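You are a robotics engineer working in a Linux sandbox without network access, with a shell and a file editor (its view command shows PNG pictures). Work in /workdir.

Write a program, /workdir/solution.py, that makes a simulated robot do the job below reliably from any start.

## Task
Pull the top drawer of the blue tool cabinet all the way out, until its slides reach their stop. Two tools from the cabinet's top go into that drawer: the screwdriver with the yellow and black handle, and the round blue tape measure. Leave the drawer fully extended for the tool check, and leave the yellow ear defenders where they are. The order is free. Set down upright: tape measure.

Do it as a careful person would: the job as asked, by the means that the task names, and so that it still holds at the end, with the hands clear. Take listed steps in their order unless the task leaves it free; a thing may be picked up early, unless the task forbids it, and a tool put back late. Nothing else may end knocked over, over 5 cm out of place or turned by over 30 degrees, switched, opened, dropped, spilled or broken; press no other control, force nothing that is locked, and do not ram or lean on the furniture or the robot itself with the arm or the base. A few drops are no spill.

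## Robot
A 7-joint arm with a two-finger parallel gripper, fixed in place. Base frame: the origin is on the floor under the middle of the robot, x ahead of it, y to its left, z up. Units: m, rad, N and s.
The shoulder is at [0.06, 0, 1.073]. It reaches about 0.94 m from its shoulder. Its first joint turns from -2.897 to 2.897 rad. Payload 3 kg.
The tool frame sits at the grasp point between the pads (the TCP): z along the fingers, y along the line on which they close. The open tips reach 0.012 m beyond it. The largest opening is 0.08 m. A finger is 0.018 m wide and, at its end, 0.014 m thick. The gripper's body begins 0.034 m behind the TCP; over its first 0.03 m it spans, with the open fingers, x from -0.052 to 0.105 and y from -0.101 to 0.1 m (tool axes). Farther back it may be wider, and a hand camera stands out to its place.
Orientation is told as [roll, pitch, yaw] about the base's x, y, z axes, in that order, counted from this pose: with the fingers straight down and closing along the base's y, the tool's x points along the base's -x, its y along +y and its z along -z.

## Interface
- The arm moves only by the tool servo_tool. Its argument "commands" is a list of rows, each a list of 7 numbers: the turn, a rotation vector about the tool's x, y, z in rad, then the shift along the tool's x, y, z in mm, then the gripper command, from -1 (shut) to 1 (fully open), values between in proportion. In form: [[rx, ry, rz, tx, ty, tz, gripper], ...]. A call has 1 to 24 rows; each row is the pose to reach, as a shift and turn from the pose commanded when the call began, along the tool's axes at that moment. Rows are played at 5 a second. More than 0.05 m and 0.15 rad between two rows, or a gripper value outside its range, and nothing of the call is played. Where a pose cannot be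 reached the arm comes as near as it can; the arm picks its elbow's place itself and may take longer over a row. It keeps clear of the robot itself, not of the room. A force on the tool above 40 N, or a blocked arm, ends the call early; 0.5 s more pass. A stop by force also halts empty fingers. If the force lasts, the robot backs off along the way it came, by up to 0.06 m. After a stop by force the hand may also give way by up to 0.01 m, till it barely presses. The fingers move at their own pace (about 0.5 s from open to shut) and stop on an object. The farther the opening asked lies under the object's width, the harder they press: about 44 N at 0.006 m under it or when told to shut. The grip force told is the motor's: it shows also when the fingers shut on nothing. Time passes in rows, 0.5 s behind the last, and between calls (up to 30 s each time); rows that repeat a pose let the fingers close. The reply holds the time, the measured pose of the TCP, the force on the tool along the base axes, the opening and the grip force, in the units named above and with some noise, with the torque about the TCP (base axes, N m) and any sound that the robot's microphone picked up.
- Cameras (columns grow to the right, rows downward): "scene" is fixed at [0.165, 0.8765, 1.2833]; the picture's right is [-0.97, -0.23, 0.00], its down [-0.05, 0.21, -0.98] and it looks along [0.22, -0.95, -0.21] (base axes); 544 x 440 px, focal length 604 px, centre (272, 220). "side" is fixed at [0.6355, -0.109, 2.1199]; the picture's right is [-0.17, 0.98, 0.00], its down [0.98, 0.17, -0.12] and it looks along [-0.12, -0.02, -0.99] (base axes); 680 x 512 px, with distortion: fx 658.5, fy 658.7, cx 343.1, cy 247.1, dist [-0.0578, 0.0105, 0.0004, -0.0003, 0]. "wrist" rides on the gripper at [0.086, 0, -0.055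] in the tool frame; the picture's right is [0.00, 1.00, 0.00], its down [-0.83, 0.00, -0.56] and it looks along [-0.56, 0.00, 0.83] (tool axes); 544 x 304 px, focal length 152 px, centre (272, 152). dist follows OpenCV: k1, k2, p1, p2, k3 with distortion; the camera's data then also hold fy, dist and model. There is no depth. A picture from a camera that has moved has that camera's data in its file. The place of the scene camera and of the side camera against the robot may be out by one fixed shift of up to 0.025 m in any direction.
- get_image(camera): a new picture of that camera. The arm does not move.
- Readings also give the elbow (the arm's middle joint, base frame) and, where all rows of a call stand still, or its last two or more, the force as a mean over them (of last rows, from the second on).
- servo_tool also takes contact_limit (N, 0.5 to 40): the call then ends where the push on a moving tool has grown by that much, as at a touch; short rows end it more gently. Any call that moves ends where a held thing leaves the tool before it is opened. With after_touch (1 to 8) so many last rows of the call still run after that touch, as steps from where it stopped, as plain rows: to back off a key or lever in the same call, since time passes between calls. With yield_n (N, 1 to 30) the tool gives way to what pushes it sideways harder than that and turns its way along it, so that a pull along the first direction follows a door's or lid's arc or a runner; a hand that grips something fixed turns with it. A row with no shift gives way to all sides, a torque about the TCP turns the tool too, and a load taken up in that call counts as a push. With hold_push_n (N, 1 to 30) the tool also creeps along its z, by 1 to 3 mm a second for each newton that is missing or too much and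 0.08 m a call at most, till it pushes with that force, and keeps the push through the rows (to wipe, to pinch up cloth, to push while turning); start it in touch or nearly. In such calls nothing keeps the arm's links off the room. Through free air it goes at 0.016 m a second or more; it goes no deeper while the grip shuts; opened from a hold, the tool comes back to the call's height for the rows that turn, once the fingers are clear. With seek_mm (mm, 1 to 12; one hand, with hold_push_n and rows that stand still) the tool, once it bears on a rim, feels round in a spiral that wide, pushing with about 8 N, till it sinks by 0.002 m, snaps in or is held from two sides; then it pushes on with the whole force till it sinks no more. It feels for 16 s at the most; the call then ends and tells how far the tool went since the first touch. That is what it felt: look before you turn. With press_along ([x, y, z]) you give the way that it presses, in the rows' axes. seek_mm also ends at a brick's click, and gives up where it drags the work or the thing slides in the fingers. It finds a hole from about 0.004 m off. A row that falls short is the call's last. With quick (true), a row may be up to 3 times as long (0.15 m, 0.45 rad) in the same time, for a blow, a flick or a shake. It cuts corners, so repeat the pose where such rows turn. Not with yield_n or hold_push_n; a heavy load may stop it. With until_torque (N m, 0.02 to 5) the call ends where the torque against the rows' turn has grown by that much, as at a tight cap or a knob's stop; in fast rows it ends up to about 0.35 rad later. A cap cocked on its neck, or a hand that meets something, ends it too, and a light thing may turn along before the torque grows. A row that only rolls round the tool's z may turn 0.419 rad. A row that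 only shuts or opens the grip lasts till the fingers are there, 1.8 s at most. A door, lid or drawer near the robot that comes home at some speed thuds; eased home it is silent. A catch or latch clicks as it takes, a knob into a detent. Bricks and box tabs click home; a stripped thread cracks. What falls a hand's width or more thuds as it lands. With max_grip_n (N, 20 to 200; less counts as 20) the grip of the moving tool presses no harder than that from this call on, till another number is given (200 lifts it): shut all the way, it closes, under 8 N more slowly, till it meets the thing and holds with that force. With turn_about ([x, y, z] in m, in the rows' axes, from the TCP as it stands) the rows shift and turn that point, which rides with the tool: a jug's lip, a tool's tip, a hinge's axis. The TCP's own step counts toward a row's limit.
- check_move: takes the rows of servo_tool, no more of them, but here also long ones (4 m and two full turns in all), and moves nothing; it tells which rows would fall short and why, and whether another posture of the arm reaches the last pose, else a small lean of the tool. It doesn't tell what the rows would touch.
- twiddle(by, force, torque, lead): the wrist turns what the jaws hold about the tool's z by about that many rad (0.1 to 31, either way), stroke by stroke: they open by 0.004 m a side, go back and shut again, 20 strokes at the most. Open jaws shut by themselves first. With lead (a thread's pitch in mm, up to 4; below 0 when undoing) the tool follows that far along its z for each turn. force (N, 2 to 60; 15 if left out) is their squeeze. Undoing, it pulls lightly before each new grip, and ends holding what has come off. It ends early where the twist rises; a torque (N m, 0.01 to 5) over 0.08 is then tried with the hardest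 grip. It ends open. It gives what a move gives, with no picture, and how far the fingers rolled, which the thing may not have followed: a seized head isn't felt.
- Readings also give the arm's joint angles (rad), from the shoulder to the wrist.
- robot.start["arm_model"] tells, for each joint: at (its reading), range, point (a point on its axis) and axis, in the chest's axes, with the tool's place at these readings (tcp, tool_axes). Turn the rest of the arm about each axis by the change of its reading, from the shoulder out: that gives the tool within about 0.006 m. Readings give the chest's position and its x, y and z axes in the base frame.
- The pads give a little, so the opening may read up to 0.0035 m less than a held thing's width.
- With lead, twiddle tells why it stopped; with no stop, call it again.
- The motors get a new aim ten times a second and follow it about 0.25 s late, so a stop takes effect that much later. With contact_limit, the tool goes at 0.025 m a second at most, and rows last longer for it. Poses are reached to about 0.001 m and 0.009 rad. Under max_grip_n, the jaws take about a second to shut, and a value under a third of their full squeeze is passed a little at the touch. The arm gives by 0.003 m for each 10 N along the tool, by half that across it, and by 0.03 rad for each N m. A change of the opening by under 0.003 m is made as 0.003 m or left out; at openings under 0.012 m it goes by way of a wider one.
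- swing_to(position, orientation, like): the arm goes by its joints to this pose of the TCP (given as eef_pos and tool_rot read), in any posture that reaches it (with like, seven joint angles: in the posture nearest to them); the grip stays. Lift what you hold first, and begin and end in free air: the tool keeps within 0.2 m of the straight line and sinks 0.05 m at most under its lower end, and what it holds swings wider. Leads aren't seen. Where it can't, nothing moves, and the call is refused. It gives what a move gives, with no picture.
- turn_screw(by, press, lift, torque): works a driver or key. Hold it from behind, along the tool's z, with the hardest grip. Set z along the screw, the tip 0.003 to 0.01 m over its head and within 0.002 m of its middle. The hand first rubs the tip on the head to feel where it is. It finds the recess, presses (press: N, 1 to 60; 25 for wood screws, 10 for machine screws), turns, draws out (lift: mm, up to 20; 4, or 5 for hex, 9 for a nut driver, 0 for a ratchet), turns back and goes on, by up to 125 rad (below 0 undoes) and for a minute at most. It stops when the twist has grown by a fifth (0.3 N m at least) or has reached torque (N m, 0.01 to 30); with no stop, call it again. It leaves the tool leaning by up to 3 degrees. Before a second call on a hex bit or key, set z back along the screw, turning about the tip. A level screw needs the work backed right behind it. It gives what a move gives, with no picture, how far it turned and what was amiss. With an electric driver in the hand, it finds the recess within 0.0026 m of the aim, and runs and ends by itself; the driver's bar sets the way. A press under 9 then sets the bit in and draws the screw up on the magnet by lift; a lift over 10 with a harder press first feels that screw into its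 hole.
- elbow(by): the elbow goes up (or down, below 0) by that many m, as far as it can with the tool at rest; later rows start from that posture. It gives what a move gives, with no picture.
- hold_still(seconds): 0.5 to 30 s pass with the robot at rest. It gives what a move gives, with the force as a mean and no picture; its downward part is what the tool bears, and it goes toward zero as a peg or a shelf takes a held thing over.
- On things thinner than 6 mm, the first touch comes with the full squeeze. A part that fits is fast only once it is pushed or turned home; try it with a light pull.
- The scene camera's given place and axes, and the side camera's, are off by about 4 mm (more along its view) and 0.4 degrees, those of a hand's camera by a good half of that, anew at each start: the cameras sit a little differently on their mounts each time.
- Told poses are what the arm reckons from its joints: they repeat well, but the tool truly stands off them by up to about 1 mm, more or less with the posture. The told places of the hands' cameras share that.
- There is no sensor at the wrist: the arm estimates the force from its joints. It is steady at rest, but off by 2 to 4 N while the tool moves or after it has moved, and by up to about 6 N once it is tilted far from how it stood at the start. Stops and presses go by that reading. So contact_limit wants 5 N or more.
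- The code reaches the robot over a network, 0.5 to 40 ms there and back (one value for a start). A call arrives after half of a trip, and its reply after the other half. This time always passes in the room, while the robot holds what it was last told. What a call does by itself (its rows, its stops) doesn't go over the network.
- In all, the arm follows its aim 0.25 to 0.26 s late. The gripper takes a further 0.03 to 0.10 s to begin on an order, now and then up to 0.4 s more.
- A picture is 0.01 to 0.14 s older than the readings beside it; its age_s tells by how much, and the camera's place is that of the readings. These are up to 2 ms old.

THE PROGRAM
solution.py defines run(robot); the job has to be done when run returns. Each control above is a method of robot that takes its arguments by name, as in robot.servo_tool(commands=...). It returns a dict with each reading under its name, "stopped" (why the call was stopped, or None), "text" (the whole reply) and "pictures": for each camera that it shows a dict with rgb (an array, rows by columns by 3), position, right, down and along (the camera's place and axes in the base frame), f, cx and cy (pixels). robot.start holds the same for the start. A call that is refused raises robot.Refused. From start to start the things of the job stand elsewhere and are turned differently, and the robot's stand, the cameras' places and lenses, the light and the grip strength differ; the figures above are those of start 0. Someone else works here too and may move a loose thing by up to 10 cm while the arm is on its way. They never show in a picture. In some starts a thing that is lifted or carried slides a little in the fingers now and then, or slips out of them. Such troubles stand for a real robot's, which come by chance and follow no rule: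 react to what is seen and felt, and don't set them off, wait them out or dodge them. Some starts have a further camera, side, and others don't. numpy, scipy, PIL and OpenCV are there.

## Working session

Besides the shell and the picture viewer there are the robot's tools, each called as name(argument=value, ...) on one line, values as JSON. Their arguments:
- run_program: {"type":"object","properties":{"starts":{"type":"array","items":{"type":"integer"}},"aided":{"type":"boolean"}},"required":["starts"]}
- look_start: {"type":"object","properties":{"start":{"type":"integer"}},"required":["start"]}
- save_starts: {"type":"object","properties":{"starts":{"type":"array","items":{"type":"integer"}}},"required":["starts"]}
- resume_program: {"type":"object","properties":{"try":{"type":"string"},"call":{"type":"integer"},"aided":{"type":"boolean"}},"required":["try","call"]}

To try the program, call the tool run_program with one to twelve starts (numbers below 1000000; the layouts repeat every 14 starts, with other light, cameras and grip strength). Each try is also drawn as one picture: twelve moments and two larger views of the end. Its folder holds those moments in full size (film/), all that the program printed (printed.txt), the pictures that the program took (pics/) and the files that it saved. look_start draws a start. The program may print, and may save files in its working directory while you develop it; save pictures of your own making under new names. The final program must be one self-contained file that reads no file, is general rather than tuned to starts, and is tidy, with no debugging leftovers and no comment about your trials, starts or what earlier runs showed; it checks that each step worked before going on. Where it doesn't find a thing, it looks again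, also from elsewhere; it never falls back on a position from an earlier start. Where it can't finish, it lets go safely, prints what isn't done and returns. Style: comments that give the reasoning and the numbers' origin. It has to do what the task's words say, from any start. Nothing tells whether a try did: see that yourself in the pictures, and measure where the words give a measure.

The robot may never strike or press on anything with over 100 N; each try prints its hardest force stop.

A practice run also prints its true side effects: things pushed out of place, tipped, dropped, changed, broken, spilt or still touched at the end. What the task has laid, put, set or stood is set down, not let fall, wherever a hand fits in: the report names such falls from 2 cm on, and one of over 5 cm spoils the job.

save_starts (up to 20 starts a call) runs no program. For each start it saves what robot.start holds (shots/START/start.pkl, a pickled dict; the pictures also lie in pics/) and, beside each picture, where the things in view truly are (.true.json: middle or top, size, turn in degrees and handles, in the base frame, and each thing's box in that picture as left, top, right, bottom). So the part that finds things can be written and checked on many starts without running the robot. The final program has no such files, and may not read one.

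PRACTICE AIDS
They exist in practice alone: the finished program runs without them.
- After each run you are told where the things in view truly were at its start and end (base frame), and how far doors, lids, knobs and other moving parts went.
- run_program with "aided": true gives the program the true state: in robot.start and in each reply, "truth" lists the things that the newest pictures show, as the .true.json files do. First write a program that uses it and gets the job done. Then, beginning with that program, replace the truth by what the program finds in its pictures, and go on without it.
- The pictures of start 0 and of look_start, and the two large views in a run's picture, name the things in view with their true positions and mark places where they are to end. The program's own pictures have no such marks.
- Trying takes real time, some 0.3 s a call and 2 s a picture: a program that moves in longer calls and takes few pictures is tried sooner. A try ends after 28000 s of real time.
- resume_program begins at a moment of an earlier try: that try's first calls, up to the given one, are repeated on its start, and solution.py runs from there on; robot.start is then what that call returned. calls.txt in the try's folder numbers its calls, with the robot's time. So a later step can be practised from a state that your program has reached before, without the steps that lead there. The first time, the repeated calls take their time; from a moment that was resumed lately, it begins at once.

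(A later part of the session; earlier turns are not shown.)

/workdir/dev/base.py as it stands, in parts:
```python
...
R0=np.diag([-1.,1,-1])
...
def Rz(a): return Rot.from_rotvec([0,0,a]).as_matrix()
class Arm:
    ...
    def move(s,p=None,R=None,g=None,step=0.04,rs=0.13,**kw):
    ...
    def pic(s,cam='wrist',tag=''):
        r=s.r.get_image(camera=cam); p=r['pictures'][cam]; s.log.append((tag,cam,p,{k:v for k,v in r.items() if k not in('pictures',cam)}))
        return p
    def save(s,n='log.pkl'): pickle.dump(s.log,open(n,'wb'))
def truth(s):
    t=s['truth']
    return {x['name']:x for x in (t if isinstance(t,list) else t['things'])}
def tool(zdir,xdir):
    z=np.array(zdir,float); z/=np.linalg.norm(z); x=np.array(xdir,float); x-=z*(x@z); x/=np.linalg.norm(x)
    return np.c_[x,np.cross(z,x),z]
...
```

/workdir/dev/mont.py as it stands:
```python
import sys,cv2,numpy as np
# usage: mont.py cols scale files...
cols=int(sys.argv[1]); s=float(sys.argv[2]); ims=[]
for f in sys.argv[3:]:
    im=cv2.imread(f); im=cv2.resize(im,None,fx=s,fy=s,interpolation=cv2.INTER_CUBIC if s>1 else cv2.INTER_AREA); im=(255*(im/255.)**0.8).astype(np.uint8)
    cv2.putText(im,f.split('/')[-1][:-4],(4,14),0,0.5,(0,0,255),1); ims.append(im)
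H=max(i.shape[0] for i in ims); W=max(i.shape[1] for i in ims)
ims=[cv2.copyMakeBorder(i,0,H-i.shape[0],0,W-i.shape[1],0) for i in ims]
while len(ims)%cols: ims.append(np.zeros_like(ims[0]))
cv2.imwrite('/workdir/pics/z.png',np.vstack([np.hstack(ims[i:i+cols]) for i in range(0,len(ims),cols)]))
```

run_program(starts=[0,2,3,4,5,6,7], aided=true)

```text
start 0: the program ran to its end; ended at 51 s after 33 calls; force stops 0; side effects: none; picture: runs/004_start0/film.png
truly, at the start (base frame, m): top tool cabinet drawer middle [0.722, -0.227, 0.872], slid to 0.0 (shut 0.0, open 0.375); flat screwdriver middle [0.785, -0.404, 0.975], turned -29.0 degrees; tape measure middle [0.645, -0.444, 0.993], turned 46.0 degrees
truly, at the end (base frame, m): top tool cabinet drawer middle [0.457, 0.038, 0.872], slid to 0.375 (shut 0.0, open 0.375); flat screwdriver middle [0.785, -0.404, 0.975], turned -29.0 degrees; top tool cabinet drawer inside top [0.52, -0.025, 0.852], turned -135.0 degrees; tape measure middle [0.645, -0.444, 0.993], turned 46.0 degrees; cross screwdriver middle [0.393, -0.04, 0.867], turned 45.0 degrees; cross screwdriver middle [0.443, -0.089, 0.867], turned 45.0 degrees; cross screwdriver middle [0.492, -0.139, 0.867], turned 45.0 degrees
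truly, parts that move: top tool cabinet drawer slides from 0 (shut) to 375 (open) mm: 0 at the start, 0 to 375 on the way, 375 at the end; second tool cabinet drawer slides from 0 (shut) to 375 (open) mm: 0 at the start, 0 to 0 on the way, 0 at the end; third tool cabinet drawer slides from 0 (shut) to 375 (open) mm: 0 at the start, 0 to 0 on the way, 0 at the end; fourth tool cabinet drawer slides from 0 (shut) to 375 (open) mm: 0 at the start, 0 to 0 on the way, 0 at the end
PLAN 0 0 1
GRIP [0.6078, -0.1138, 0.916] [-3.75, -2.96, -0.41] 0.0238 44.5 [-0.874, 0.552, 0.871, 2.505, -2.508, 1.63, 1.089]
F [-0.2, -8.6, -0.4] [-1.576, 0.0, 0.784]
F [-2.5, -8.0, -0.9] [-1.576, 0.0, 0.775] [-0.255, 0.717, 1.22, 2.712, -1.567, 2.246, 1.463] [-0.0005 -0.0008  0.0001]
move [0.3251 0.1686 0.9161] got [0.3424, 0.1512, 0.9161] F [2.2, -5.9, -0.4] q [-0.14, 0.764, 1.218, 2.665, -1.466, 2.297, 1.522] stop stopped in row 12: the force on the tool changed by as much as was asked; the commanded pose now lies on the row's line, as far along as the tool got
travel 0.3752109591102598 0.375
T top tool cabinet drawer [ 0.244 -0.   ] None None 0.375
T flat screwdriver [-0.3    0.081] [0.214, 0.034, 0.031] -29.0 None
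T top tool cabinet drawer inside [ 0.155 -0.   ] [0.6, 0.402] -135.0 None
T tape measure [-0.23   0.208] [0.072, 0.032, 0.067] 46.0 None
T cross screwdriver [0.234 0.1  ] [0.204, 0.034, 0.031] 45.0 None
T cross screwdriver [0.164 0.1  ] [0.204, 0.034, 0.031] 45.0 None
T cross screwdriver [0.094 0.1  ] [0.204, 0.034, 0.031] 45.0 None

start 2: the program ran to its end; ended at 51 s after 33 calls; force stops 0; side effects: none; picture: runs/004_start2/film.png
truly, at the start (base frame, m): top tool cabinet drawer middle [0.722, -0.227, 0.872], slid to 0.0 (shut 0.0, open 0.375); flat screwdriver middle [0.704, -0.466, 0.975], turned 61.0 degrees; tape measure middle [0.678, -0.179, 0.993], turned -28.0 degrees
truly, at the end (base frame, m): top tool cabinet drawer middle [0.457, 0.038, 0.872], slid to 0.375 (shut 0.0, open 0.375); flat screwdriver middle [0.704, -0.466, 0.975], turned 61.0 degrees; top tool cabinet drawer inside top [0.52, -0.025, 0.852], turned -135.0 degrees; tape measure middle [0.678, -0.179, 0.993], turned -28.0 degrees; cross screwdriver middle [0.393, -0.039, 0.867], turned 45.0 degrees; cross screwdriver middle [0.443, -0.089, 0.867], turned 45.0 degrees; cross screwdriver middle [0.492, -0.138, 0.867], turned 45.0 degrees
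truly, parts that move: top tool cabinet drawer slides from 0 (shut) to 375 (open) mm: 0 at the start, 0 to 375 on the way, 375 at the end; second tool cabinet drawer slides from 0 (shut) to 375 (open) mm: 0 at the start, 0 to 0 on the way, 0 at the end; third tool cabinet drawer slides from 0 (shut) to 375 (open) mm: 0 at the start, 0 to 0 on the way, 0 at the end; fourth tool cabinet drawer slides from 0 (shut) to 375 (open) mm: 0 at the start, 0 to 0 on the way, 0 at the end
PLAN 0 0 1
GRIP [0.6084, -0.1123, 0.9162] [-0.01, 1.83, 1.96] 0.0241 19.9 [-1.887, -0.949, 1.96, 2.375, -2.005, 0.695, 1.726]
F [4.2, 0.0, -0.6] [-1.573, -0.002, 0.787]
F [2.4, -0.1, 0.5] [-1.572, -0.002, 0.773] [-0.862, -0.555, 1.998, 2.763, -1.042, 1.183, 1.227] [ 0.     -0.0008  0.    ]
move [0.3256 0.1696 0.916 ] got [0.3426, 0.1527, 0.916] F [3.6, 2.6, -0.3] q [-0.801, -0.536, 2.046, 2.735, -0.939, 1.255, 1.194] stop stopped in row 11: the force on the tool changed by as much as was asked; the commanded pose now lies on the row's line, as far along as the tool got
travel 0.37542309114461575 0.375
T top tool cabinet drawer [0.243 0.001] None None 0.375
T flat screwdriver [-0.288  0.182] [0.214, 0.034, 0.031] 61.0 None
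T top tool cabinet drawer inside [0.154 0.001] [0.6, 0.402] -135.0 None
T tape measure [-0.066 -0.002] [0.072, 0.032, 0.067] -28.0 None
T cross screwdriver [0.234 0.1  ] [0.204, 0.034, 0.031] 45.0 None
T cross screwdriver [0.164 0.1  ] [0.204, 0.034, 0.031] 45.0 None
T cross screwdriver [0.094 0.1  ] [0.204, 0.034, 0.031] 45.0 None

start 3: the program ran to its end; ended at 50 s after 38 calls; force stops 0; side effects: none; picture: runs/004_start3/film.png
truly, at the start (base frame, m): top tool cabinet drawer middle [0.722, 0.268, 0.872], slid to 0.0 (shut 0.0, open 0.375); flat screwdriver middle [0.822, 0.023, 0.975], turned -133.0 degrees; tape measure middle [0.624, 0.169, 0.993], turned -129.0 degrees
truly, at the end (base frame, m): top tool cabinet drawer middle [0.457, 0.533, 0.872], slid to 0.375 (shut 0.0, open 0.375); flat screwdriver middle [0.822, 0.023, 0.975], turned -133.0 degrees; top tool cabinet drawer inside top [0.52, 0.47, 0.852], turned -135.0 degrees; tape measure middle [0.624, 0.169, 0.993], turned -129.0 degrees; cross screwdriver middle [0.443, 0.406, 0.867], turned 45.0 degrees; cross screwdriver middle [0.393, 0.455, 0.867], turned 45.0 degrees; cross screwdriver middle [0.492, 0.356, 0.867], turned 45.0 degrees
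truly, parts that move: top tool cabinet drawer slides from 0 (shut) to 375 (open) mm: 0 at the start, 0 to 375 on the way, 375 at the end; second tool cabinet drawer slides from 0 (shut) to 375 (open) mm: 0 at the start, 0 to 0 on the way, 0 at the end; third tool cabinet drawer slides from 0 (shut) to 375 (open) mm: 0 at the start, 0 to 0 on the way, 0 at the end; fourth tool cabinet drawer slides from 0 (shut) to 375 (open) mm: 0 at the start, 0 to 0 on the way, 0 at the end
0 0 1 (row 6: the arm is stretched; short by 0.108 m and 0.0 rad; another posture of the arm rea
-0.06 0 1 (row 6: the arm is stretched; short by 0.206 m and 0.0 rad; another posture of the arm rea
0.06 0 1 (row 6: the arm is stretched; short by 0.035 m and 0.0 rad; another posture of the arm rea
-0.12 0 1 (row 1: the arm is stretched; short by 0.062 m and 0.017 rad; no clear posture reaches the
0 -0.3 1 (row 5: the arm is stretched; short by 0.004 m and 0.0 rad; another posture of the arm rea
PLAN 0 0.3 1
GRIP [0.6084, 0.3816, 0.9157] [3.0, -3.68, -1.98] 0.0239 30.0 [0.988, 0.71, -0.099, 1.834, -1.679, 1.419, 0.983]
F [6.6, -6.5, -3.3] [-1.572, 0.002, 1.082]
F [4.7, -7.8, -1.3] [-1.573, 0.002, 1.079] [1.375, 1.075, 0.086, 1.178, -1.41, 1.88, 0.719] [ 0.0005 -0.001  -0.0001]
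move [0.3261 0.6634 0.9159] got [0.3429, 0.6468, 0.9154] F [5.8, -8.2, -0.8] q [1.429, 1.176, 0.082, 1.002, -1.407, 1.927, 0.648] stop stopped in row 12: the force on the tool changed by as much as was asked; the commanded pose now lies on the row's line, as far along as the tool got
travel 0.3752816697883785 0.375
T top tool cabinet drawer [ 0.244 -0.   ] None None 0.375
T flat screwdriver [-0.375  0.103] [0.214, 0.034, 0.031] -133.0 None
T top tool cabinet drawer inside [0.155 0.   ] [0.6, 0.402] -135.0 None
T tape measure [-0.131  0.139] [0.072, 0.032, 0.067] -129.0 None
T cross screwdriver [0.164 0.1  ] [0.204, 0.034, 0.031] 45.0 None
T cross screwdriver [0.234 0.1  ] [0.204, 0.034, 0.031] 45.0 None
T cross screwdriver [0.094 0.1  ] [0.204, 0.034, 0.031] 45.0 None

start 4: the program ran to its end; ended at 48 s after 33 calls; force stops 0; side effects: none; picture: runs/004_start4/film.png
truly, at the start (base frame, m): top tool cabinet drawer middle [0.621, 0.4, 0.872], slid to 0.0 (shut 0.0, open 0.375); flat screwdriver middle [0.581, 0.249, 0.975], turned 119.0 degrees; tape measure middle [0.809, 0.195, 0.993], turned 147.0 degrees
truly, at the end (base frame, m): top tool cabinet drawer middle [0.246, 0.4, 0.872], slid to 0.375 (shut 0.0, open 0.375); flat screwdriver middle [0.581, 0.249, 0.975], turned 119.0 degrees; top tool cabinet drawer inside top [0.336, 0.4, 0.852], turned -90.0 degrees; tape measure middle [0.809, 0.195, 0.993], turned 147.0 degrees; cross screwdriver middle [0.256, 0.3, 0.867], turned 90.0 degrees; cross screwdriver middle [0.326, 0.3, 0.867], turned 90.0 degrees; cross screwdriver middle [0.396, 0.3, 0.867], turned 90.0 degrees
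truly, parts that move: top tool cabinet drawer slides from 0 (shut) to 375 (open) mm: 0 at the start, 0 to 375 on the way, 375 at the end; second tool cabinet drawer slides from 0 (shut) to 375 (open) mm: 0 at the start, 0 to 0 on the way, 0 at the end; third tool cabinet drawer slides from 0 (shut) to 375 (open) mm: 0 at the start, 0 to 0 on the way, 0 at the end; fourth tool cabinet drawer slides from 0 (shut) to 375 (open) mm: 0 at the start, 0 to 0 on the way, 0 at the end
PLAN 0 0 1
GRIP [0.4599, 0.3997, 0.9161] [-2.17, 0.95, 5.19] 0.0239 40.2 [0.368, 0.543, 0.717, 2.388, -2.215, 1.672, 1.108]
F [3.7, 1.0, 5.0] [-1.574, 0.0, 1.569]
F [0.7, -1.2, 4.2] [-1.578, 0.0, 1.562] [0.951, 0.712, 1.004, 2.386, -1.478, 2.204, 1.358] [ 0.0003 -0.0004  0.0002]
move [0.0603 0.3996 0.9162] got [0.085, 0.3995, 0.9163] F [1.2, 1.3, 4.0] q [1.033, 0.759, 1.012, 2.332, -1.421, 2.257, 1.386] stop stopped in row 12: the force on the tool changed by as much as was asked; the commanded pose now lies on the row's line, as far along as the tool got
travel 0.375 0.375
T top tool cabinet drawer [0.244 0.   ] None None 0.375
T flat screwdriver [-0.091  0.151] [0.214, 0.034, 0.031] 119.0 None
T top tool cabinet drawer inside [0.154 0.   ] [0.6, 0.402] -90.0 None
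T tape measure [-0.319  0.205] [0.072, 0.032, 0.067] 147.0 None
T cross screwdriver [0.234 0.1  ] [0.204, 0.034, 0.031] 90.0 None
T cross screwdriver [0.164 0.1  ] [0.204, 0.034, 0.031] 90.0 None
T cross screwdriver [0.094 0.1  ] [0.204, 0.034, 0.031] 90.0 None

start 5: the program ran to its end; ended at 51 s after 34 calls; force stops 0; side effects: none; picture: runs/004_start5/film.png
truly, at the start (base frame, m): top tool cabinet drawer middle [0.671, 0.3, 0.872], slid to 0.0 (shut 0.0, open 0.375); flat screwdriver middle [0.777, 0.054, 0.975], turned 27.0 degrees; tape measure middle [0.605, 0.228, 0.993], turned -72.0 degrees
truly, at the end (base frame, m): top tool cabinet drawer middle [0.302, 0.3, 0.872], slid to 0.3693 (shut 0.0, open 0.375); flat screwdriver middle [0.777, 0.054, 0.975], turned 27.0 degrees; top tool cabinet drawer inside top [0.392, 0.3, 0.852], turned -90.0 degrees; tape measure middle [0.605, 0.228, 0.993], turned -72.0 degrees; cross screwdriver middle [0.312, 0.2, 0.867], turned 90.0 degrees; cross screwdriver middle [0.382, 0.2, 0.867], turned 90.0 degrees; cross screwdriver middle [0.452, 0.2, 0.867], turned 90.0 degrees
truly, parts that move: top tool cabinet drawer slides from 0 (shut) to 375 (open) mm: 0 at the start, 0 to 371.8 on the way, 369.3 at the end; second tool cabinet drawer slides from 0 (shut) to 375 (open) mm: 0 at the start, 0 to 0 on the way, 0 at the end; third tool cabinet drawer slides from 0 (shut) to 375 (open) mm: 0 at the start, 0 to 0 on the way, 0 at the end; fourth tool cabinet drawer slides from 0 (shut) to 375 (open) mm: 0 at the start, 0 to 0 on the way, 0 at the end
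0 0 1 (row 6: the arm would meet the robot's body; short by 0.034 m and 0.0 rad; another posture
PLAN -0.06 0 1
GRIP [0.5104, 0.3595, 0.9173] [-6.06, 3.37, -2.27] 0.0241 20.6 [0.66, 0.417, 0.278, 2.388, -2.225, 1.445, 1.227]
F [1.8, 3.5, -2.5] [-1.576, -0.002, 1.571]
F [1.4, 2.1, 1.2] [-1.576, -0.003, 1.565] [1.108, 0.403, 0.721, 2.567, -1.415, 1.883, 1.363] [ 0.0023 -0.0008  0.0009]
move [0.1123 0.3592 0.9169] got [0.1378, 0.3593, 0.917] F [-1.0, 4.7, -2.8] q [1.169, 0.436, 0.752, 2.532, -1.342, 1.93, 1.379] stop stopped in row 11: the force on the tool changed by as much as was asked; the commanded pose now lies on the row's line, as far along as the tool got
travel 0.3722 0.3718
T top tool cabinet drawer [0.238 0.   ] None None 0.3693
T flat screwdriver [-0.237  0.246] [0.214, 0.034, 0.031] 27.0 None
T top tool cabinet drawer inside [0.148 0.   ] [0.6, 0.402] -90.0 None
T tape measure [-0.065  0.072] [0.072, 0.032, 0.067] -72.0 None
T cross screwdriver [0.228 0.1  ] [0.204, 0.034, 0.031] 90.0 None
T cross screwdriver [0.158 0.1  ] [0.204, 0.034, 0.031] 90.0 None
T cross screwdriver [0.088 0.1  ] [0.204, 0.034, 0.031] 90.0 None

start 6: the program ran to its end; ended at 50 s after 33 calls; force stops 0; side effects: none; picture: runs/004_start6/film.png
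truly, at the start (base frame, m): top tool cabinet drawer middle [0.521, 0.5, 0.872], slid to 0.0 (shut 0.0, open 0.375); flat screwdriver middle [0.641, 0.431, 0.975], turned 24.0 degrees; tape measure middle [0.502, 0.575, 0.993], turned -142.0 degrees
truly, at the end (base frame, m): top tool cabinet drawer middle [0.146, 0.5, 0.872], slid to 0.375 (shut 0.0, open 0.375); flat screwdriver middle [0.641, 0.431, 0.975], turned 24.0 degrees; top tool cabinet drawer inside top [0.236, 0.5, 0.852], turned -90.0 degrees; tape measure middle [0.502, 0.575, 0.993], turned -142.0 degrees; cross screwdriver middle [0.156, 0.4, 0.867], turned 90.0 degrees; cross screwdriver middle [0.226, 0.4, 0.867], turned 90.0 degrees; cross screwdriver middle [0.296, 0.4, 0.867], turned 90.0 degrees
truly, parts that move: top tool cabinet drawer slides from 0 (shut) to 375 (open) mm: 0 at the start, 0 to 375 on the way, 375 at the end; second tool cabinet drawer slides from 0 (shut) to 375 (open) mm: 0 at the start, 0 to 0 on the way, 0 at the end; third tool cabinet drawer slides from 0 (shut) to 375 (open) mm: 0 at the start, 0 to 0 on the way, 0 at the end; fourth tool cabinet drawer slides from 0 (shut) to 375 (open) mm: 0 at the start, 0 to 0 on the way, 0 at the end
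PLAN 0 0 1
GRIP [0.3602, 0.5003, 0.9165] [3.24, -0.39, -2.2] 0.0239 34.0 [0.953, 0.572, 0.442, 2.175, -1.888, 1.674, 1.089]
F [8.0, 2.4, -1.9] [-1.573, -0.002, 1.569]
F [8.2, -1.9, -0.4] [-1.574, -0.002, 1.558] [1.468, 0.775, 0.67, 1.941, -1.395, 2.161, 1.178] [ 0.0021 -0.0004  0.0003]
move [-0.0379  0.4996  0.9163] got [-0.0152, 0.4995, 0.9163] F [4.9, 1.7, -2.0] q [1.543, 0.817, 0.674, 1.866, -1.363, 2.208, 1.178] stop stopped in row 12: the force on the tool changed by as much as was asked; the commanded pose now lies on the row's line, as far along as the tool got
travel 0.3752 0.375
T top tool cabinet drawer [0.244 0.   ] None None 0.375
T flat screwdriver [-0.251  0.069] [0.214, 0.034, 0.031] 24.0 None
T top tool cabinet drawer inside [0.154 0.   ] [0.6, 0.402] -90.0 None
T tape measure [-0.112 -0.075] [0.072, 0.032, 0.067] -142.0 None
T cross screwdriver [0.234 0.1  ] [0.204, 0.034, 0.031] 90.0 None
T cross screwdriver [0.164 0.1  ] [0.204, 0.034, 0.031] 90.0 None
T cross screwdriver [0.094 0.1  ] [0.204, 0.034, 0.031] 90.0 None

start 7: the program ran to its end; ended at 49 s after 33 calls; force stops 0; side effects: none; picture: runs/004_start7/film.png
truly, at the start (base frame, m): top tool cabinet drawer middle [0.671, 0.35, 0.872], slid to 0.0 (shut 0.0, open 0.375); flat screwdriver middle [0.85, 0.174, 0.975], turned -2.0 degrees; tape measure middle [0.699, 0.269, 0.993], turned 101.0 degrees
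truly, at the end (base frame, m): top tool cabinet drawer middle [0.296, 0.35, 0.872], slid to 0.375 (shut 0.0, open 0.375); flat screwdriver middle [0.85, 0.174, 0.975], turned -2.0 degrees; top tool cabinet drawer inside top [0.386, 0.35, 0.852], turned -90.0 degrees; tape measure middle [0.699, 0.269, 0.993], turned 101.0 degrees; cross screwdriver middle [0.306, 0.25, 0.867], turned 90.0 degrees; cross screwdriver middle [0.376, 0.25, 0.867], turned 90.0 degrees; cross screwdriver middle [0.446, 0.25, 0.867], turned 90.0 degrees
truly, parts that move: top tool cabinet drawer slides from 0 (shut) to 375 (open) mm: 0 at the start, 0 to 375 on the way, 375 at the end; second tool cabinet drawer slides from 0 (shut) to 375 (open) mm: 0 at the start, 0 to 0 on the way, 0 at the end; third tool cabinet drawer slides from 0 (shut) to 375 (open) mm: 0 at the start, 0 to 0 on the way, 0 at the end; fourth tool cabinet drawer slides from 0 (shut) to 375 (open) mm: 0 at the start, 0 to 0 on the way, 0 at the end
PLAN 0 0 1
GRIP [0.5101, 0.3499, 0.9163] [-3.19, 0.84, -3.33] 0.0239 31.9 [0.312, 0.469, 0.602, 2.426, -2.318, 1.55, 1.162]
F [1.2, 2.8, -2.7] [-1.574, 0.0, 1.571]
F [-0.3, -0.3, -1.9] [-1.576, 0.0, 1.566] [0.841, 0.532, 0.986, 2.587, -1.475, 2.042, 1.396] [0.0001 0.0001 0.0004]
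move [0.1101 0.3501 0.9164] got [0.1349, 0.3497, 0.9163] F [-1.1, 0.9, -1.6] q [0.932, 0.574, 0.995, 2.545, -1.396, 2.093, 1.424] stop stopped in row 12: the force on the tool changed by as much as was asked; the commanded pose now lies on the row's line, as far along as the tool got
travel 0.3751 0.375
T top tool cabinet drawer [0.244 0.   ] None None 0.375
T flat screwdriver [-0.31   0.176] [0.214, 0.034, 0.031] -2.0 None
T top tool cabinet drawer inside [0.154 0.   ] [0.6, 0.402] -90.0 None
T tape measure [-0.159  0.081] [0.072, 0.032, 0.067] 101.0 None
T cross screwdriver [0.234 0.1  ] [0.204, 0.034, 0.031] 90.0 None
T cross screwdriver [0.164 0.1  ] [0.204, 0.034, 0.031] 90.0 None
T cross screwdriver [0.094 0.1  ] [0.204, 0.034, 0.031] 90.0 None
```

```bash
cd /workdir; ls runs/004_start5/pics/*.png runs/004_start5/film | tr '\n' ' '; python3 - <<'E'
import cv2,glob,numpy as np
f=sorted(glob.glob('runs/004_start5/film/*.png'))
ims=[cv2.imread(x) for x in f[8:12]]
print([i.shape for i in ims])
s=cv2.imread(sorted(glob.glob('runs/004_start5/pics/*side.png'))[-1])
top=np.hstack([cv2.resize(i,(544,440)) for i in ims[:3]])
bot=np.hstack([cv2.resize(s[0:330,200:500],(544,600),interpolation=cv2.INTER_CUBIC),cv2.resize(ims[3][200:440,280:500],(544,600),interpolation=cv2.INTER_CUBIC),cv2.resize(ims[1][200:440,280:500],(544,600),interpolation=cv2.INTER_CUBIC)])
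cv2.imwrite('pics/z.png',np.vstack([top,bot]))
E
```

```text
runs/004_start5/pics/000_scene.png runs/004_start5/pics/000_side.png runs/004_start5/pics/000_wrist.png runs/004_start5/pics/002_wrist.png runs/004_start5/pics/004_wrist.png runs/004_start5/pics/007_wrist.png runs/004_start5/pics/009_wrist.png runs/004_start5/pics/012_wrist.png runs/004_start5/pics/014_wrist.png runs/004_start5/pics/037_wrist.png runs/004_start5/pics/039_wrist.png runs/004_start5/pics/040_side.png  runs/004_start5/film: 00_0s.png 01_6s.png 02_12s.png 03_12s.png 04_19s.png 05_24s.png 06_30s.png 07_36s.png 08_42s.png 09_42s.png 10_51s.png 11_51s.png [(400, 640, 3), (400, 640, 3), (400, 640, 3), (400, 640, 3)]
```

View /workdir/pics/z.png

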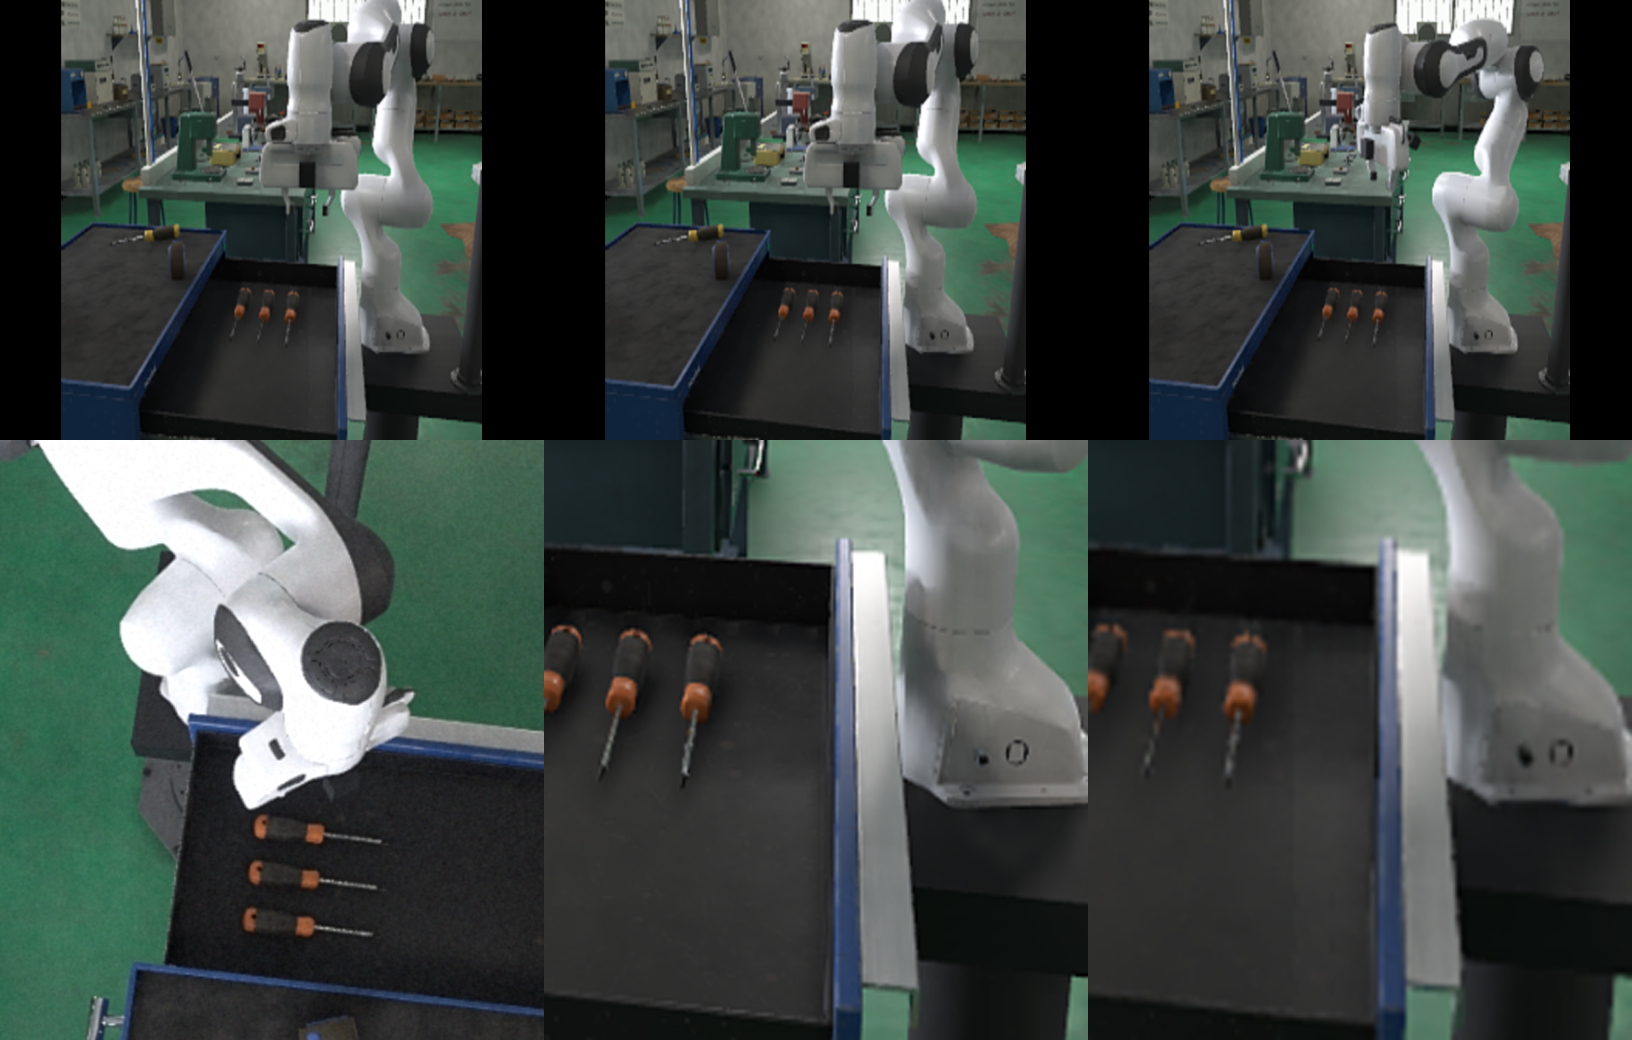

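```bash
cd /workdir; cat > dev/kin_test.py <<'E'
import sys,re,pickle,numpy as np
sys.path.insert(0,'dev')
from base import *
m=pickle.load(open('shots/1/start.pkl','rb')); C=np.array(m['chest position']); m=m['arm_model']
AT=np.array(m['at']);P=np.array(m['point'])+C;A=np.array(m['axis']);A/=np.linalg.norm(A,axis=1)[:,None];T=np.array(m['tcp'])+C;TA=np.array(m['tool_axes']).T
def fk(q):
    R=np.eye(3);t=np.zeros(3);ps=[];ax=[]
    for i in range(7):
        p=R@P[i]+t;a=R@A[i];ps.append(p);ax.append(a)
        Q=Rot.from_rotvec(a*(q[i]-AT[i])).as_matrix();R=Q@R;t=Q@(t-p)+p
    p=R@T+t;ax=np.array(ax);ps=np.array(ps)
    return p,R@TA,np.vstack([np.cross(ax,p-ps).T,ax.T]),ps
def sim(q,p1,R1,n=30,W=np.ones(7)):
    p0,R0_,_,_=fk(q);w=Rot.from_matrix(R1@R0_.T).as_rotvec()
    for k in list(range(1,n+1))+[n,n]:
        p=p0+(p1-p0)*k/n;R=Rot.from_rotvec(w*k/n).as_matrix()@R0_
        a,B,J,_=fk(q);e=np.r_[p-a,Rot.from_matrix(R@B.T).as_rotvec()]
        q=q+W*(np.linalg.pinv(J*W)@e)
    return q
if __name__=='__main__':
  L=[]
  for f in ('runs/002_start1/printed.txt','runs/003_start1/printed.txt'):
    q=AT
    for l in open(f):
        if l.startswith('move'):
            g=re.search(r'got (\[.*?\]) (\[.*?\]).* q (\[.*?\])',l);p,r,q1=[np.array(eval(x)) for x in g.groups()]
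            R=Rot.from_euler('xyz',r).as_matrix()@R0
            qs=sim(q,p,R); print(np.round(fk(q1)[0]-p,4),np.round(q1-q,2),np.round(qs-q1,2)); q=q1
E
python3 dev/kin_test.py
```

```text
[ 0.0005 -0.0007 -0.0005] [-0.13  0.44 -0.1  -0.23 -0.   -0.2  -0.22] [ 0.03  0.   -0.03 -0.    0.    0.   -0.  ]
[-0.0003 -0.0001 -0.0001] [-0.26  0.45 -0.08 -0.66  0.07  0.21 -0.32] [ 0.01  0.   -0.02 -0.    0.01  0.   -0.  ]
[-0.0005  0.0005  0.0002] [ 0.04 -0.69  0.01  1.29 -0.1  -0.61  0.03] [ 0.02  0.   -0.02 -0.   -0.    0.    0.  ]
[ 0.0003 -0.0004  0.0001] [ 0.07 -0.17 -0.02  0.17 -0.04 -0.01  0.08] [-0.06  0.    0.06  0.    0.02 -0.   -0.01]
[0.0004 0.0005 0.0006] [ 0.17 -0.01 -0.17 -0.01 -0.06  0.01 -1.53] [ 0.03 -0.   -0.03 -0.   -0.01  0.    0.01]
[-0.0002  0.0003 -0.0004] [-0.07  0.12 -0.12 -0.06  0.01 -0.06 -0.2 ] [ 0.01 -0.   -0.01 -0.   -0.    0.    0.  ]
[-0.0003 -0.0004 -0.0004] [-0.07 -0.08 -0.15  0.05 -0.08  0.01 -0.15] [-0.03  0.01  0.03 -0.    0.01 -0.   -0.01]
[ 0.0008 -0.0006  0.0002] [ 0.03  0.27 -0.16  0.08 -0.01 -0.35 -1.69] [ 0.04  0.   -0.04 -0.   -0.    0.    0.  ]
[ 0.0001 -0.0002 -0.0008] [-0.08 -0.08  0.38  0.47 -1.87  0.04  1.58] [-0.03 -0.    0.03 -0.   -0.   -0.    0.  ]
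[-0.0006  0.0005  0.0001] [ 0.03  0.52  0.02 -0.05 -0.14  0.29  0.38] [ 0.01 -0.   -0.02 -0.    0.   -0.    0.  ]
[-0.0007  0.0006  0.0003] [-0.05  0.06 -0.12 -0.13 -0.14 -0.12 -0.02] [-0.03  0.    0.03  0.   -0.01  0.01 -0.  ]
[-0.0006 -0.0005 -0.    ] [ 0.    0.01  0.    0.   -0.    0.    0.  ] [ 0.  0. -0. -0. -0. -0.  0.]
[-0.0007  0.0006  0.0007] [0.07 0.01 0.04 0.06 0.07 0.18 0.04] [ 0.  0. -0. -0.  0. -0. -0.]
[-0.0008  0.0003  0.0001] [ 0.05 -0.02  0.05  0.06  0.09  0.07  0.02] [-0.  0. -0. -0. -0. -0.  0.]
[ 0.0001 -0.0004  0.0005] [ 0.04 -0.05  0.07  0.06  0.1   0.01  0.01] [ 0.  0. -0. -0. -0. -0.  0.]
[ 0.0002 -0.0002 -0.0004] [ 0.05 -0.02  0.07  0.04  0.12  0.02  0.  ] [ 0. -0.  0.  0.  0.  0. -0.]
[-0.     -0.0002  0.0005] [0.06 0.   0.07 0.01 0.12 0.05 0.01] [ 0.  0. -0.  0. -0. -0. -0.]
[-0.0006 -0.0001  0.0003] [ 0.07  0.02  0.06 -0.02  0.12  0.06  0.01] [-0.  0. -0. -0. -0.  0. -0.]
[-0.0001 -0.0002  0.0003] [ 0.07  0.03  0.06 -0.04  0.11  0.07  0.01] [-0.  0.  0.  0. -0.  0. -0.]
[ 0.0001 -0.0002  0.    ] [ 0.05  0.03  0.03 -0.03  0.06  0.04  0.01] [-0.  0.  0. -0. -0.  0. -0.]
[ 0.0001 -0.0005  0.    ] [0. 0. 0. 0. 0. 0. 0.] [ 0.  0. -0. -0. -0. -0.  0.]
[-0.0003 -0.0002  0.0002] [ 0.06  0.04  0.03 -0.05  0.07  0.06  0.02] [-0.  0.  0.  0. -0. -0. -0.]
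[-0.0003 -0.0002 -0.0007] [-0.09 -0.64  0.1   0.09  0.11 -0.15 -0.51] [ 0.01  0.   -0.01 -0.   -0.    0.   -0.  ]
[-0.0001  0.      0.0008] [ 0.11 -0.3  -0.89 -0.21  1.13 -0.5  -1.12] [ 0.01  0.   -0.01  0.   -0.   -0.    0.  ]
[-0.      0.0002  0.0001] [-0.29  0.12  0.16  0.15  0.07 -0.27  1.41] [ 0.02 -0.   -0.02  0.   -0.01 -0.    0.01]
[-0.0002 -0.0002  0.0001] [ 0.02  0.21 -0.2  -0.09 -0.03 -0.13 -1.73] [ 0.05  0.   -0.05 -0.   -0.    0.    0.  ]
[-0.0006 -0.0001  0.    ] [0. 0. 0. 0. 0. 0. 0.] [-0.  0. -0. -0. -0. -0.  0.]
[-0.0007 -0.     -0.0007] [-0.02  0.18  0.02  0.08  0.04 -0.26 -0.03] [ 0.02 -0.   -0.02 -0.    0.   -0.   -0.  ]
[-0.0008 -0.0006 -0.0007] [ 0.08  0.14 -0.07  0.01  0.08 -0.14 -0.06] [-0.09 -0.    0.09 -0.   -0.04 -0.    0.03]
[-0.0001  0.0001 -0.0004] [-0.02 -0.36  0.02 -0.16 -0.14  0.51  0.11] [ 0.04 -0.   -0.04 -0.   -0.01  0.    0.  ]
```

```bash
cd /workdir; python3 dev/mont.py 3 1.15 $(ls runs/004_start6/pics/*wrist.png | grep -v 000_ ) $(ls runs/004_start2/pics/*wrist.png | grep -v 000_ | sed -n '1,4p;7p')  $(ls runs/004_start7/pics/*wrist.png | grep -v 000_ | sed -n '3,4p')
```

```text
(no output)
```

View /workdir/pics/z.png

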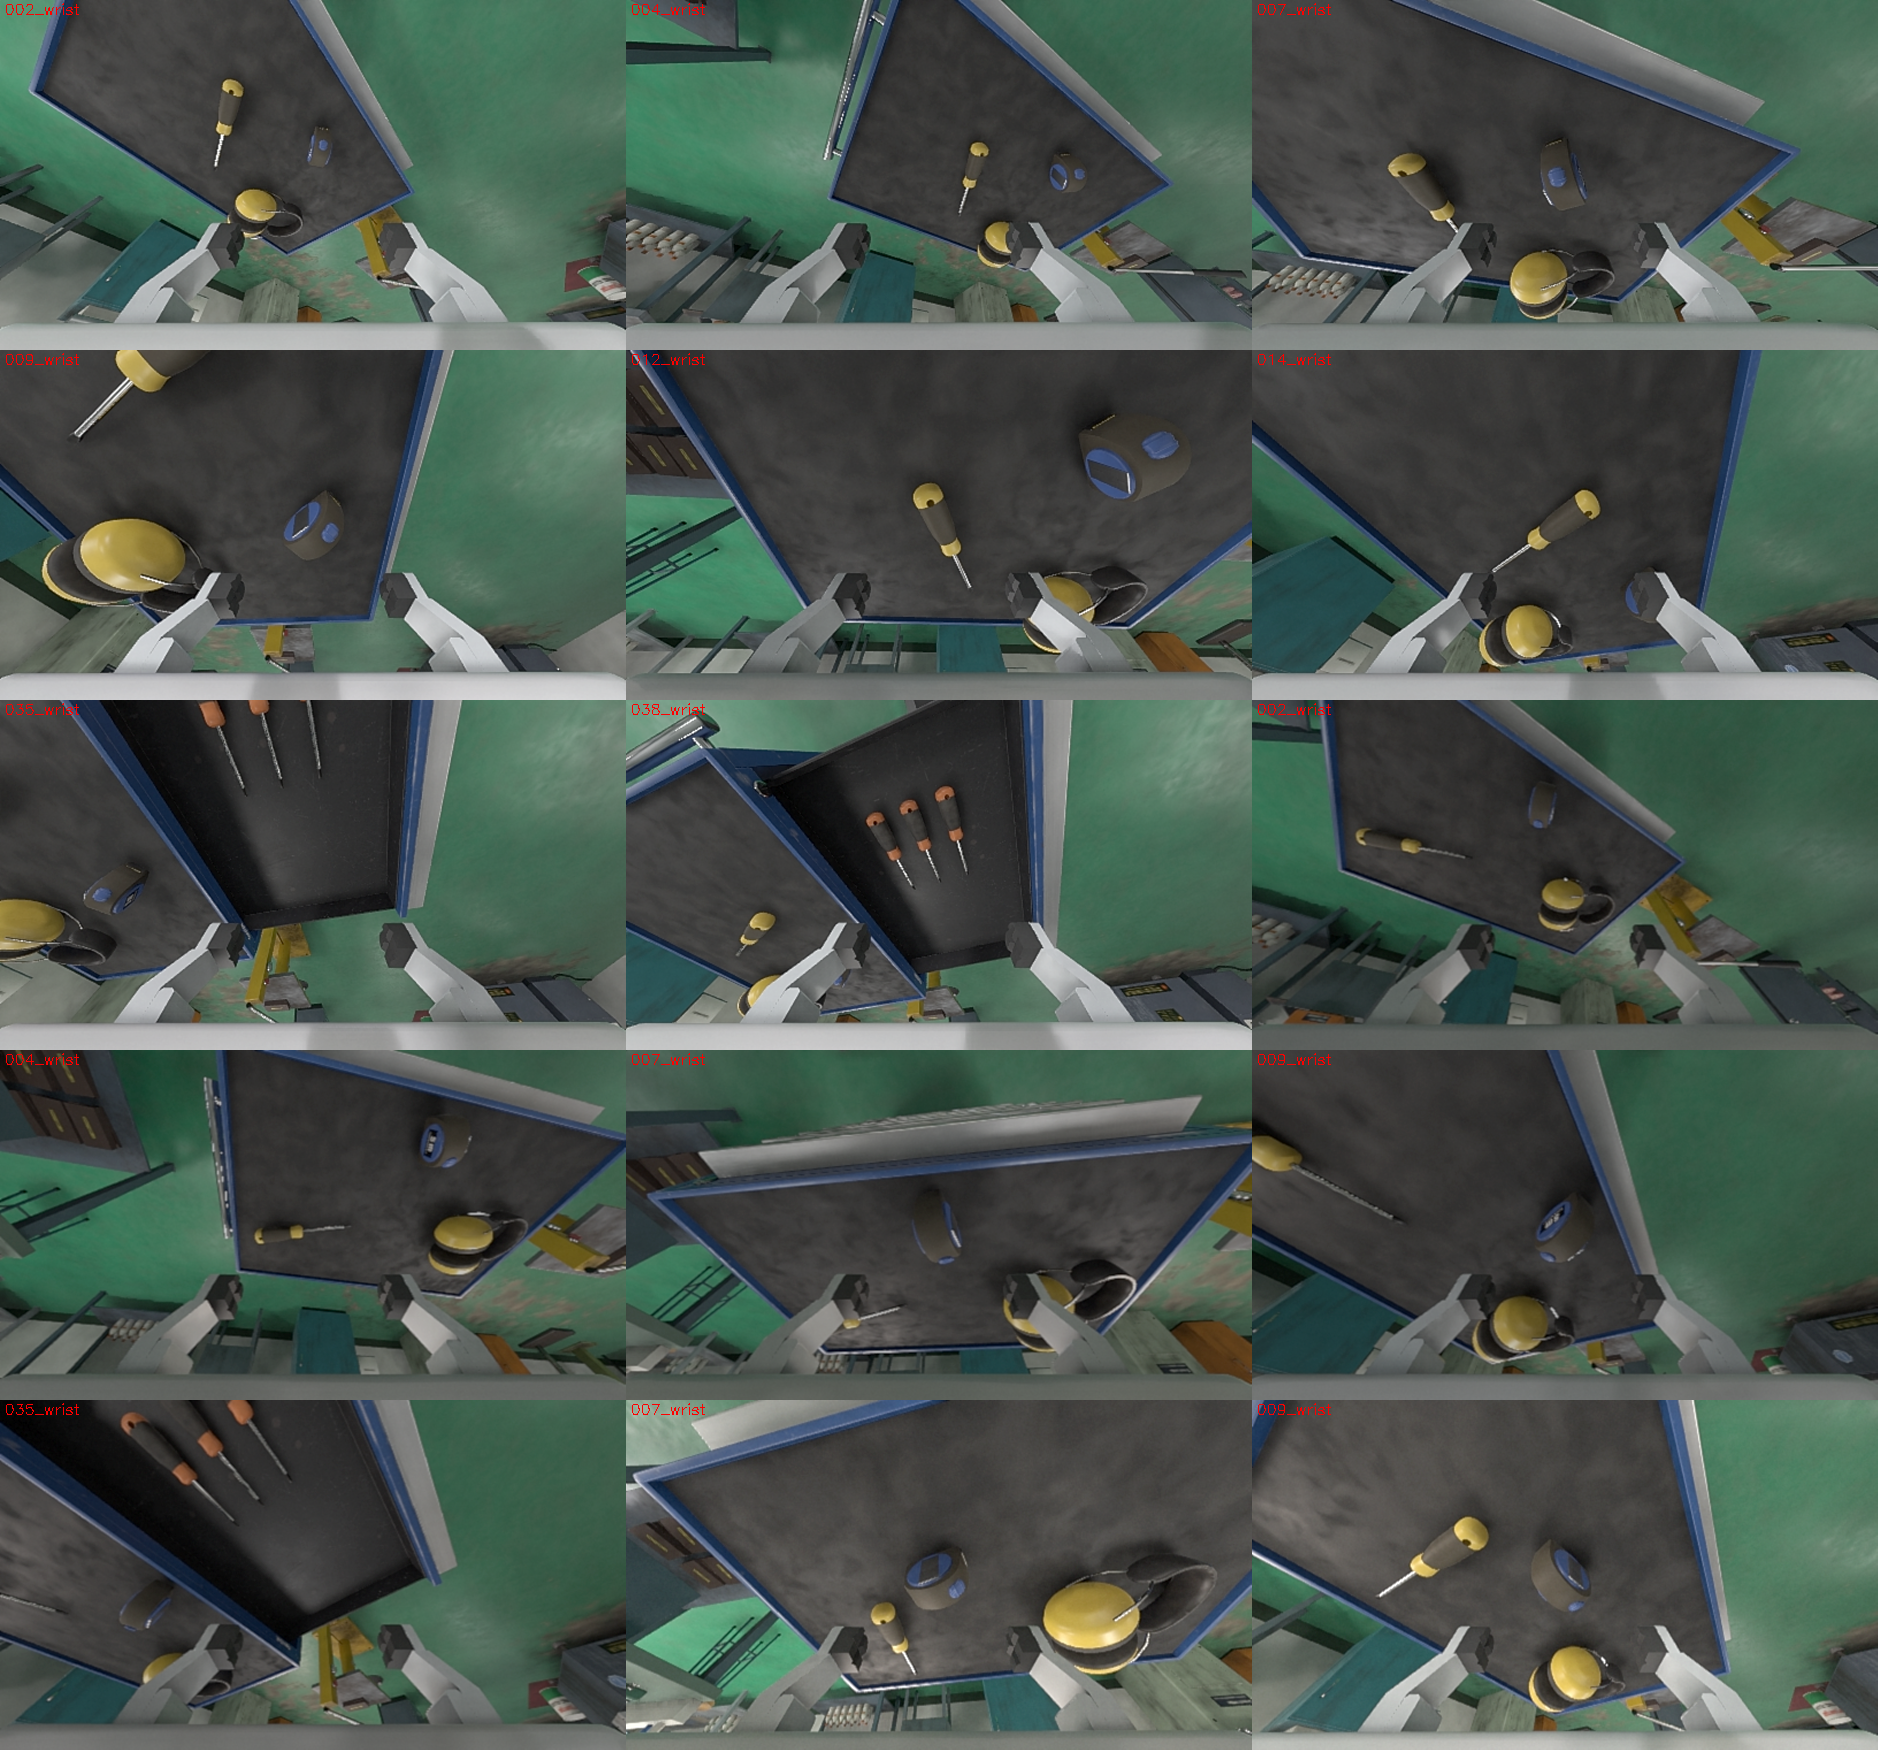

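```bash
cd /workdir; cat dev/base.py > solution.py; cat >> solution.py <<'E'
def st(a,tag):
    r=a.r.hold_still(seconds=0.6); print(tag,r['eef_pos'],r['mean force'],r['opening'],r['finger_force'],[(x['centre'],x['yaw'],x['tilt']) for x in r['truth'] if x['name'] in('tape measure','flat screwdriver')])
def run(robot):
    a=Arm(robot); T=truth(robot.start)
    for n,hh in (('tape measure',0.075),('flat screwdriver',0.05)):
        t=np.array(T[n].get('handles',[T[n]['centre']])[0]); y=np.radians(T[n]['yaw'])
        a.move([*t[:2],1.15],tool(-Z,[-1,0,0]),1)
        for d in (-90,-45,0,45,90,135,170):
            ang=np.radians(d); x=Rz(ang)@np.array([-1,0,0.])
            if a.move([*t[:2],0.96+hh+0.01],tool(-Z,x)): a.pic(tag=n)
        a.move([*t[:2],1.15],tool(-Z,Rz(1)@[-1,0,0]),1)
        x=np.array([np.cos(y),np.sin(y),0]); x*=-np.sign(x[0])
        a.move([*t[:2],1.1],tool(-Z,x)); a.pic(tag=n)
        zz=1.003 if n[0]=='t' else 0.977
        a.move([*t[:2],zz],step=0.02); a.pic(tag=n+' at'); st(a,'open')
        a.move(g=-1); st(a,'shut'); a.pic(tag=n+' shut')
        a.move(a.p+0.04*Z,step=0.02); st(a,'lift'); a.pic(tag=n+' lift')
        a.move(a.p-0.05*Z,step=0.003,contact_limit=6); st(a,'down')
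        a.move(g=1); a.move(a.p+0.12*Z); st(a,'off')
    a.save()
E
```

```text
(no output)
```

run_program(starts=[13], aided=true)

```text
start 13: the program ran to its end; ended at 76 s after 64 calls; force stops 0; side effects: tool cabinet drawer6 was not taken as far as it goes; picture: runs/005_start13/film.png
truly, at the start (base frame, m): top tool cabinet drawer middle [0.621, 0.35, 0.872], slid to 0.0 (shut 0.0, open 0.375); flat screwdriver middle [0.75, 0.169, 0.975], turned 174.0 degrees; tape measure middle [0.591, 0.346, 0.993], turned 39.0 degrees
truly, at the end (base frame, m): top tool cabinet drawer middle [0.621, 0.35, 0.872], slid to 0.0 (shut 0.0, open 0.375); flat screwdriver middle [0.75, 0.169, 0.975], turned 174.0 degrees; tape measure middle [0.592, 0.347, 0.993], turned 39.0 degrees; ear defenders middle [0.868, 0.5, 1.001], turned 20.0 degrees; second tool cabinet drawer middle [0.621, 0.35, 0.779], slid to 0.0 (shut 0.0, open 0.375)
truly, parts that move: top tool cabinet drawer slides from 0 (shut) to 375 (open) mm: 0 at the start, 0 to 0 on the way, 0 at the end; second tool cabinet drawer slides from 0 (shut) to 375 (open) mm: 0 at the start, 0 to 0 on the way, 0 at the end; third tool cabinet drawer slides from 0 (shut) to 375 (open) mm: 0 at the start, 0 to 0 on the way, 0 at the end; fourth tool cabinet drawer slides from 0 (shut) to 375 (open) mm: 0 at the start, 0 to 0 on the way, 0 at the end
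open [0.591, 0.3463, 1.0033] [-0.82, -1.73, 0.4] 0.0801 0.1 [([0.75, 0.169, 0.975], 174.0, 0), ([0.591, 0.346, 0.993], 39.0, 1)]
shut [0.5909, 0.3463, 1.0033] [-0.95, -1.89, 0.8] 0.0321 30.8 [([0.75, 0.169, 0.975], 174.0, 0), ([0.591, 0.347, 0.993], 39.0, 0)]
lift [0.5908, 0.3461, 1.043] [-0.29, -1.64, -4.02] 0.0321 31.3 [([0.75, 0.169, 0.975], 174.0, 0), ([0.591, 0.347, 1.033], 39.0, 0)]
move [0.591 0.346 0.993] got [0.5911, 0.3462, 1.0036] F [-0.9, -3.2, -2.7] q [0.656, 0.321, -0.087, 1.817, 0.035, 1.005, -0.129] stop stopped in row 16: the force on the tool changed by as much as was asked; the commanded pose now lies on the row's line, as far along as the tool got
down [0.5911, 0.3462, 1.0037] [-0.88, -3.15, -2.89] 0.0321 31.1 [([0.75, 0.169, 0.975], 174.0, 0), ([0.591, 0.347, 0.994], 39.0, 0)]
off [0.5911, 0.3461, 1.1232] [-2.51, -1.35, -1.34] 0.0801 0.0 [([0.75, 0.169, 0.975], 174.0, 0), ([0.592, 0.347, 0.993], 39.0, 1)]
move [0.81  0.163 1.15 ] got [0.789, 0.1769, 1.1467] F [-1.4, -0.1, -0.6] q [0.297, 0.904, -0.188, 0.492, 0.148, 1.751, 0.15] stop None
move [0.81  0.163 1.15 ] got [0.8078, 0.1627, 1.1088] F [-0.7, -1.4, -2.0] q [0.173, 1.019, 0.173, 0.384, -0.145, 1.74, -1.372] stop None
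open [0.8098, 0.1633, 0.9778] [-1.21, -1.55, -0.06] 0.0801 0.0 [([0.75, 0.169, 0.975], 174.0, 0), ([0.592, 0.347, 0.993], 39.0, 1)]
shut [0.8098, 0.1632, 0.9778] [-1.61, -1.64, -0.05] 0.033 30.9 [([0.75, 0.169, 0.975], 174.0, 0), ([0.592, 0.347, 0.993], 39.0, 1)]
lift [0.81, 0.1633, 1.0175] [-0.8, -1.62, -3.45] 0.033 31.2 [([0.75, 0.169, 1.015], 174.0, 0), ([0.592, 0.347, 0.993], 39.0, 1)]
move [0.81  0.163 0.967] got [0.8104, 0.1634, 0.9778] F [-1.7, -2.0, 1.1] q [0.225, 0.831, -0.017, 1.056, 0.009, 1.253, 0.312] stop stopped in row 16: the force on the tool changed by as much as was asked; the commanded pose now lies on the row's line, as far along as the tool got
down [0.8104, 0.1634, 0.9778] [-1.48, -2.12, 1.06] 0.033 31.0 [([0.75, 0.169, 0.975], 174.0, 0), ([0.592, 0.347, 0.993], 39.0, 1)]
off [0.8102, 0.163, 1.0975] [-0.4, -2.31, 0.09] 0.0798 0.1 [([0.75, 0.169, 0.975], 174.0, 0), ([0.592, 0.347, 0.993], 39.0, 1)]
```

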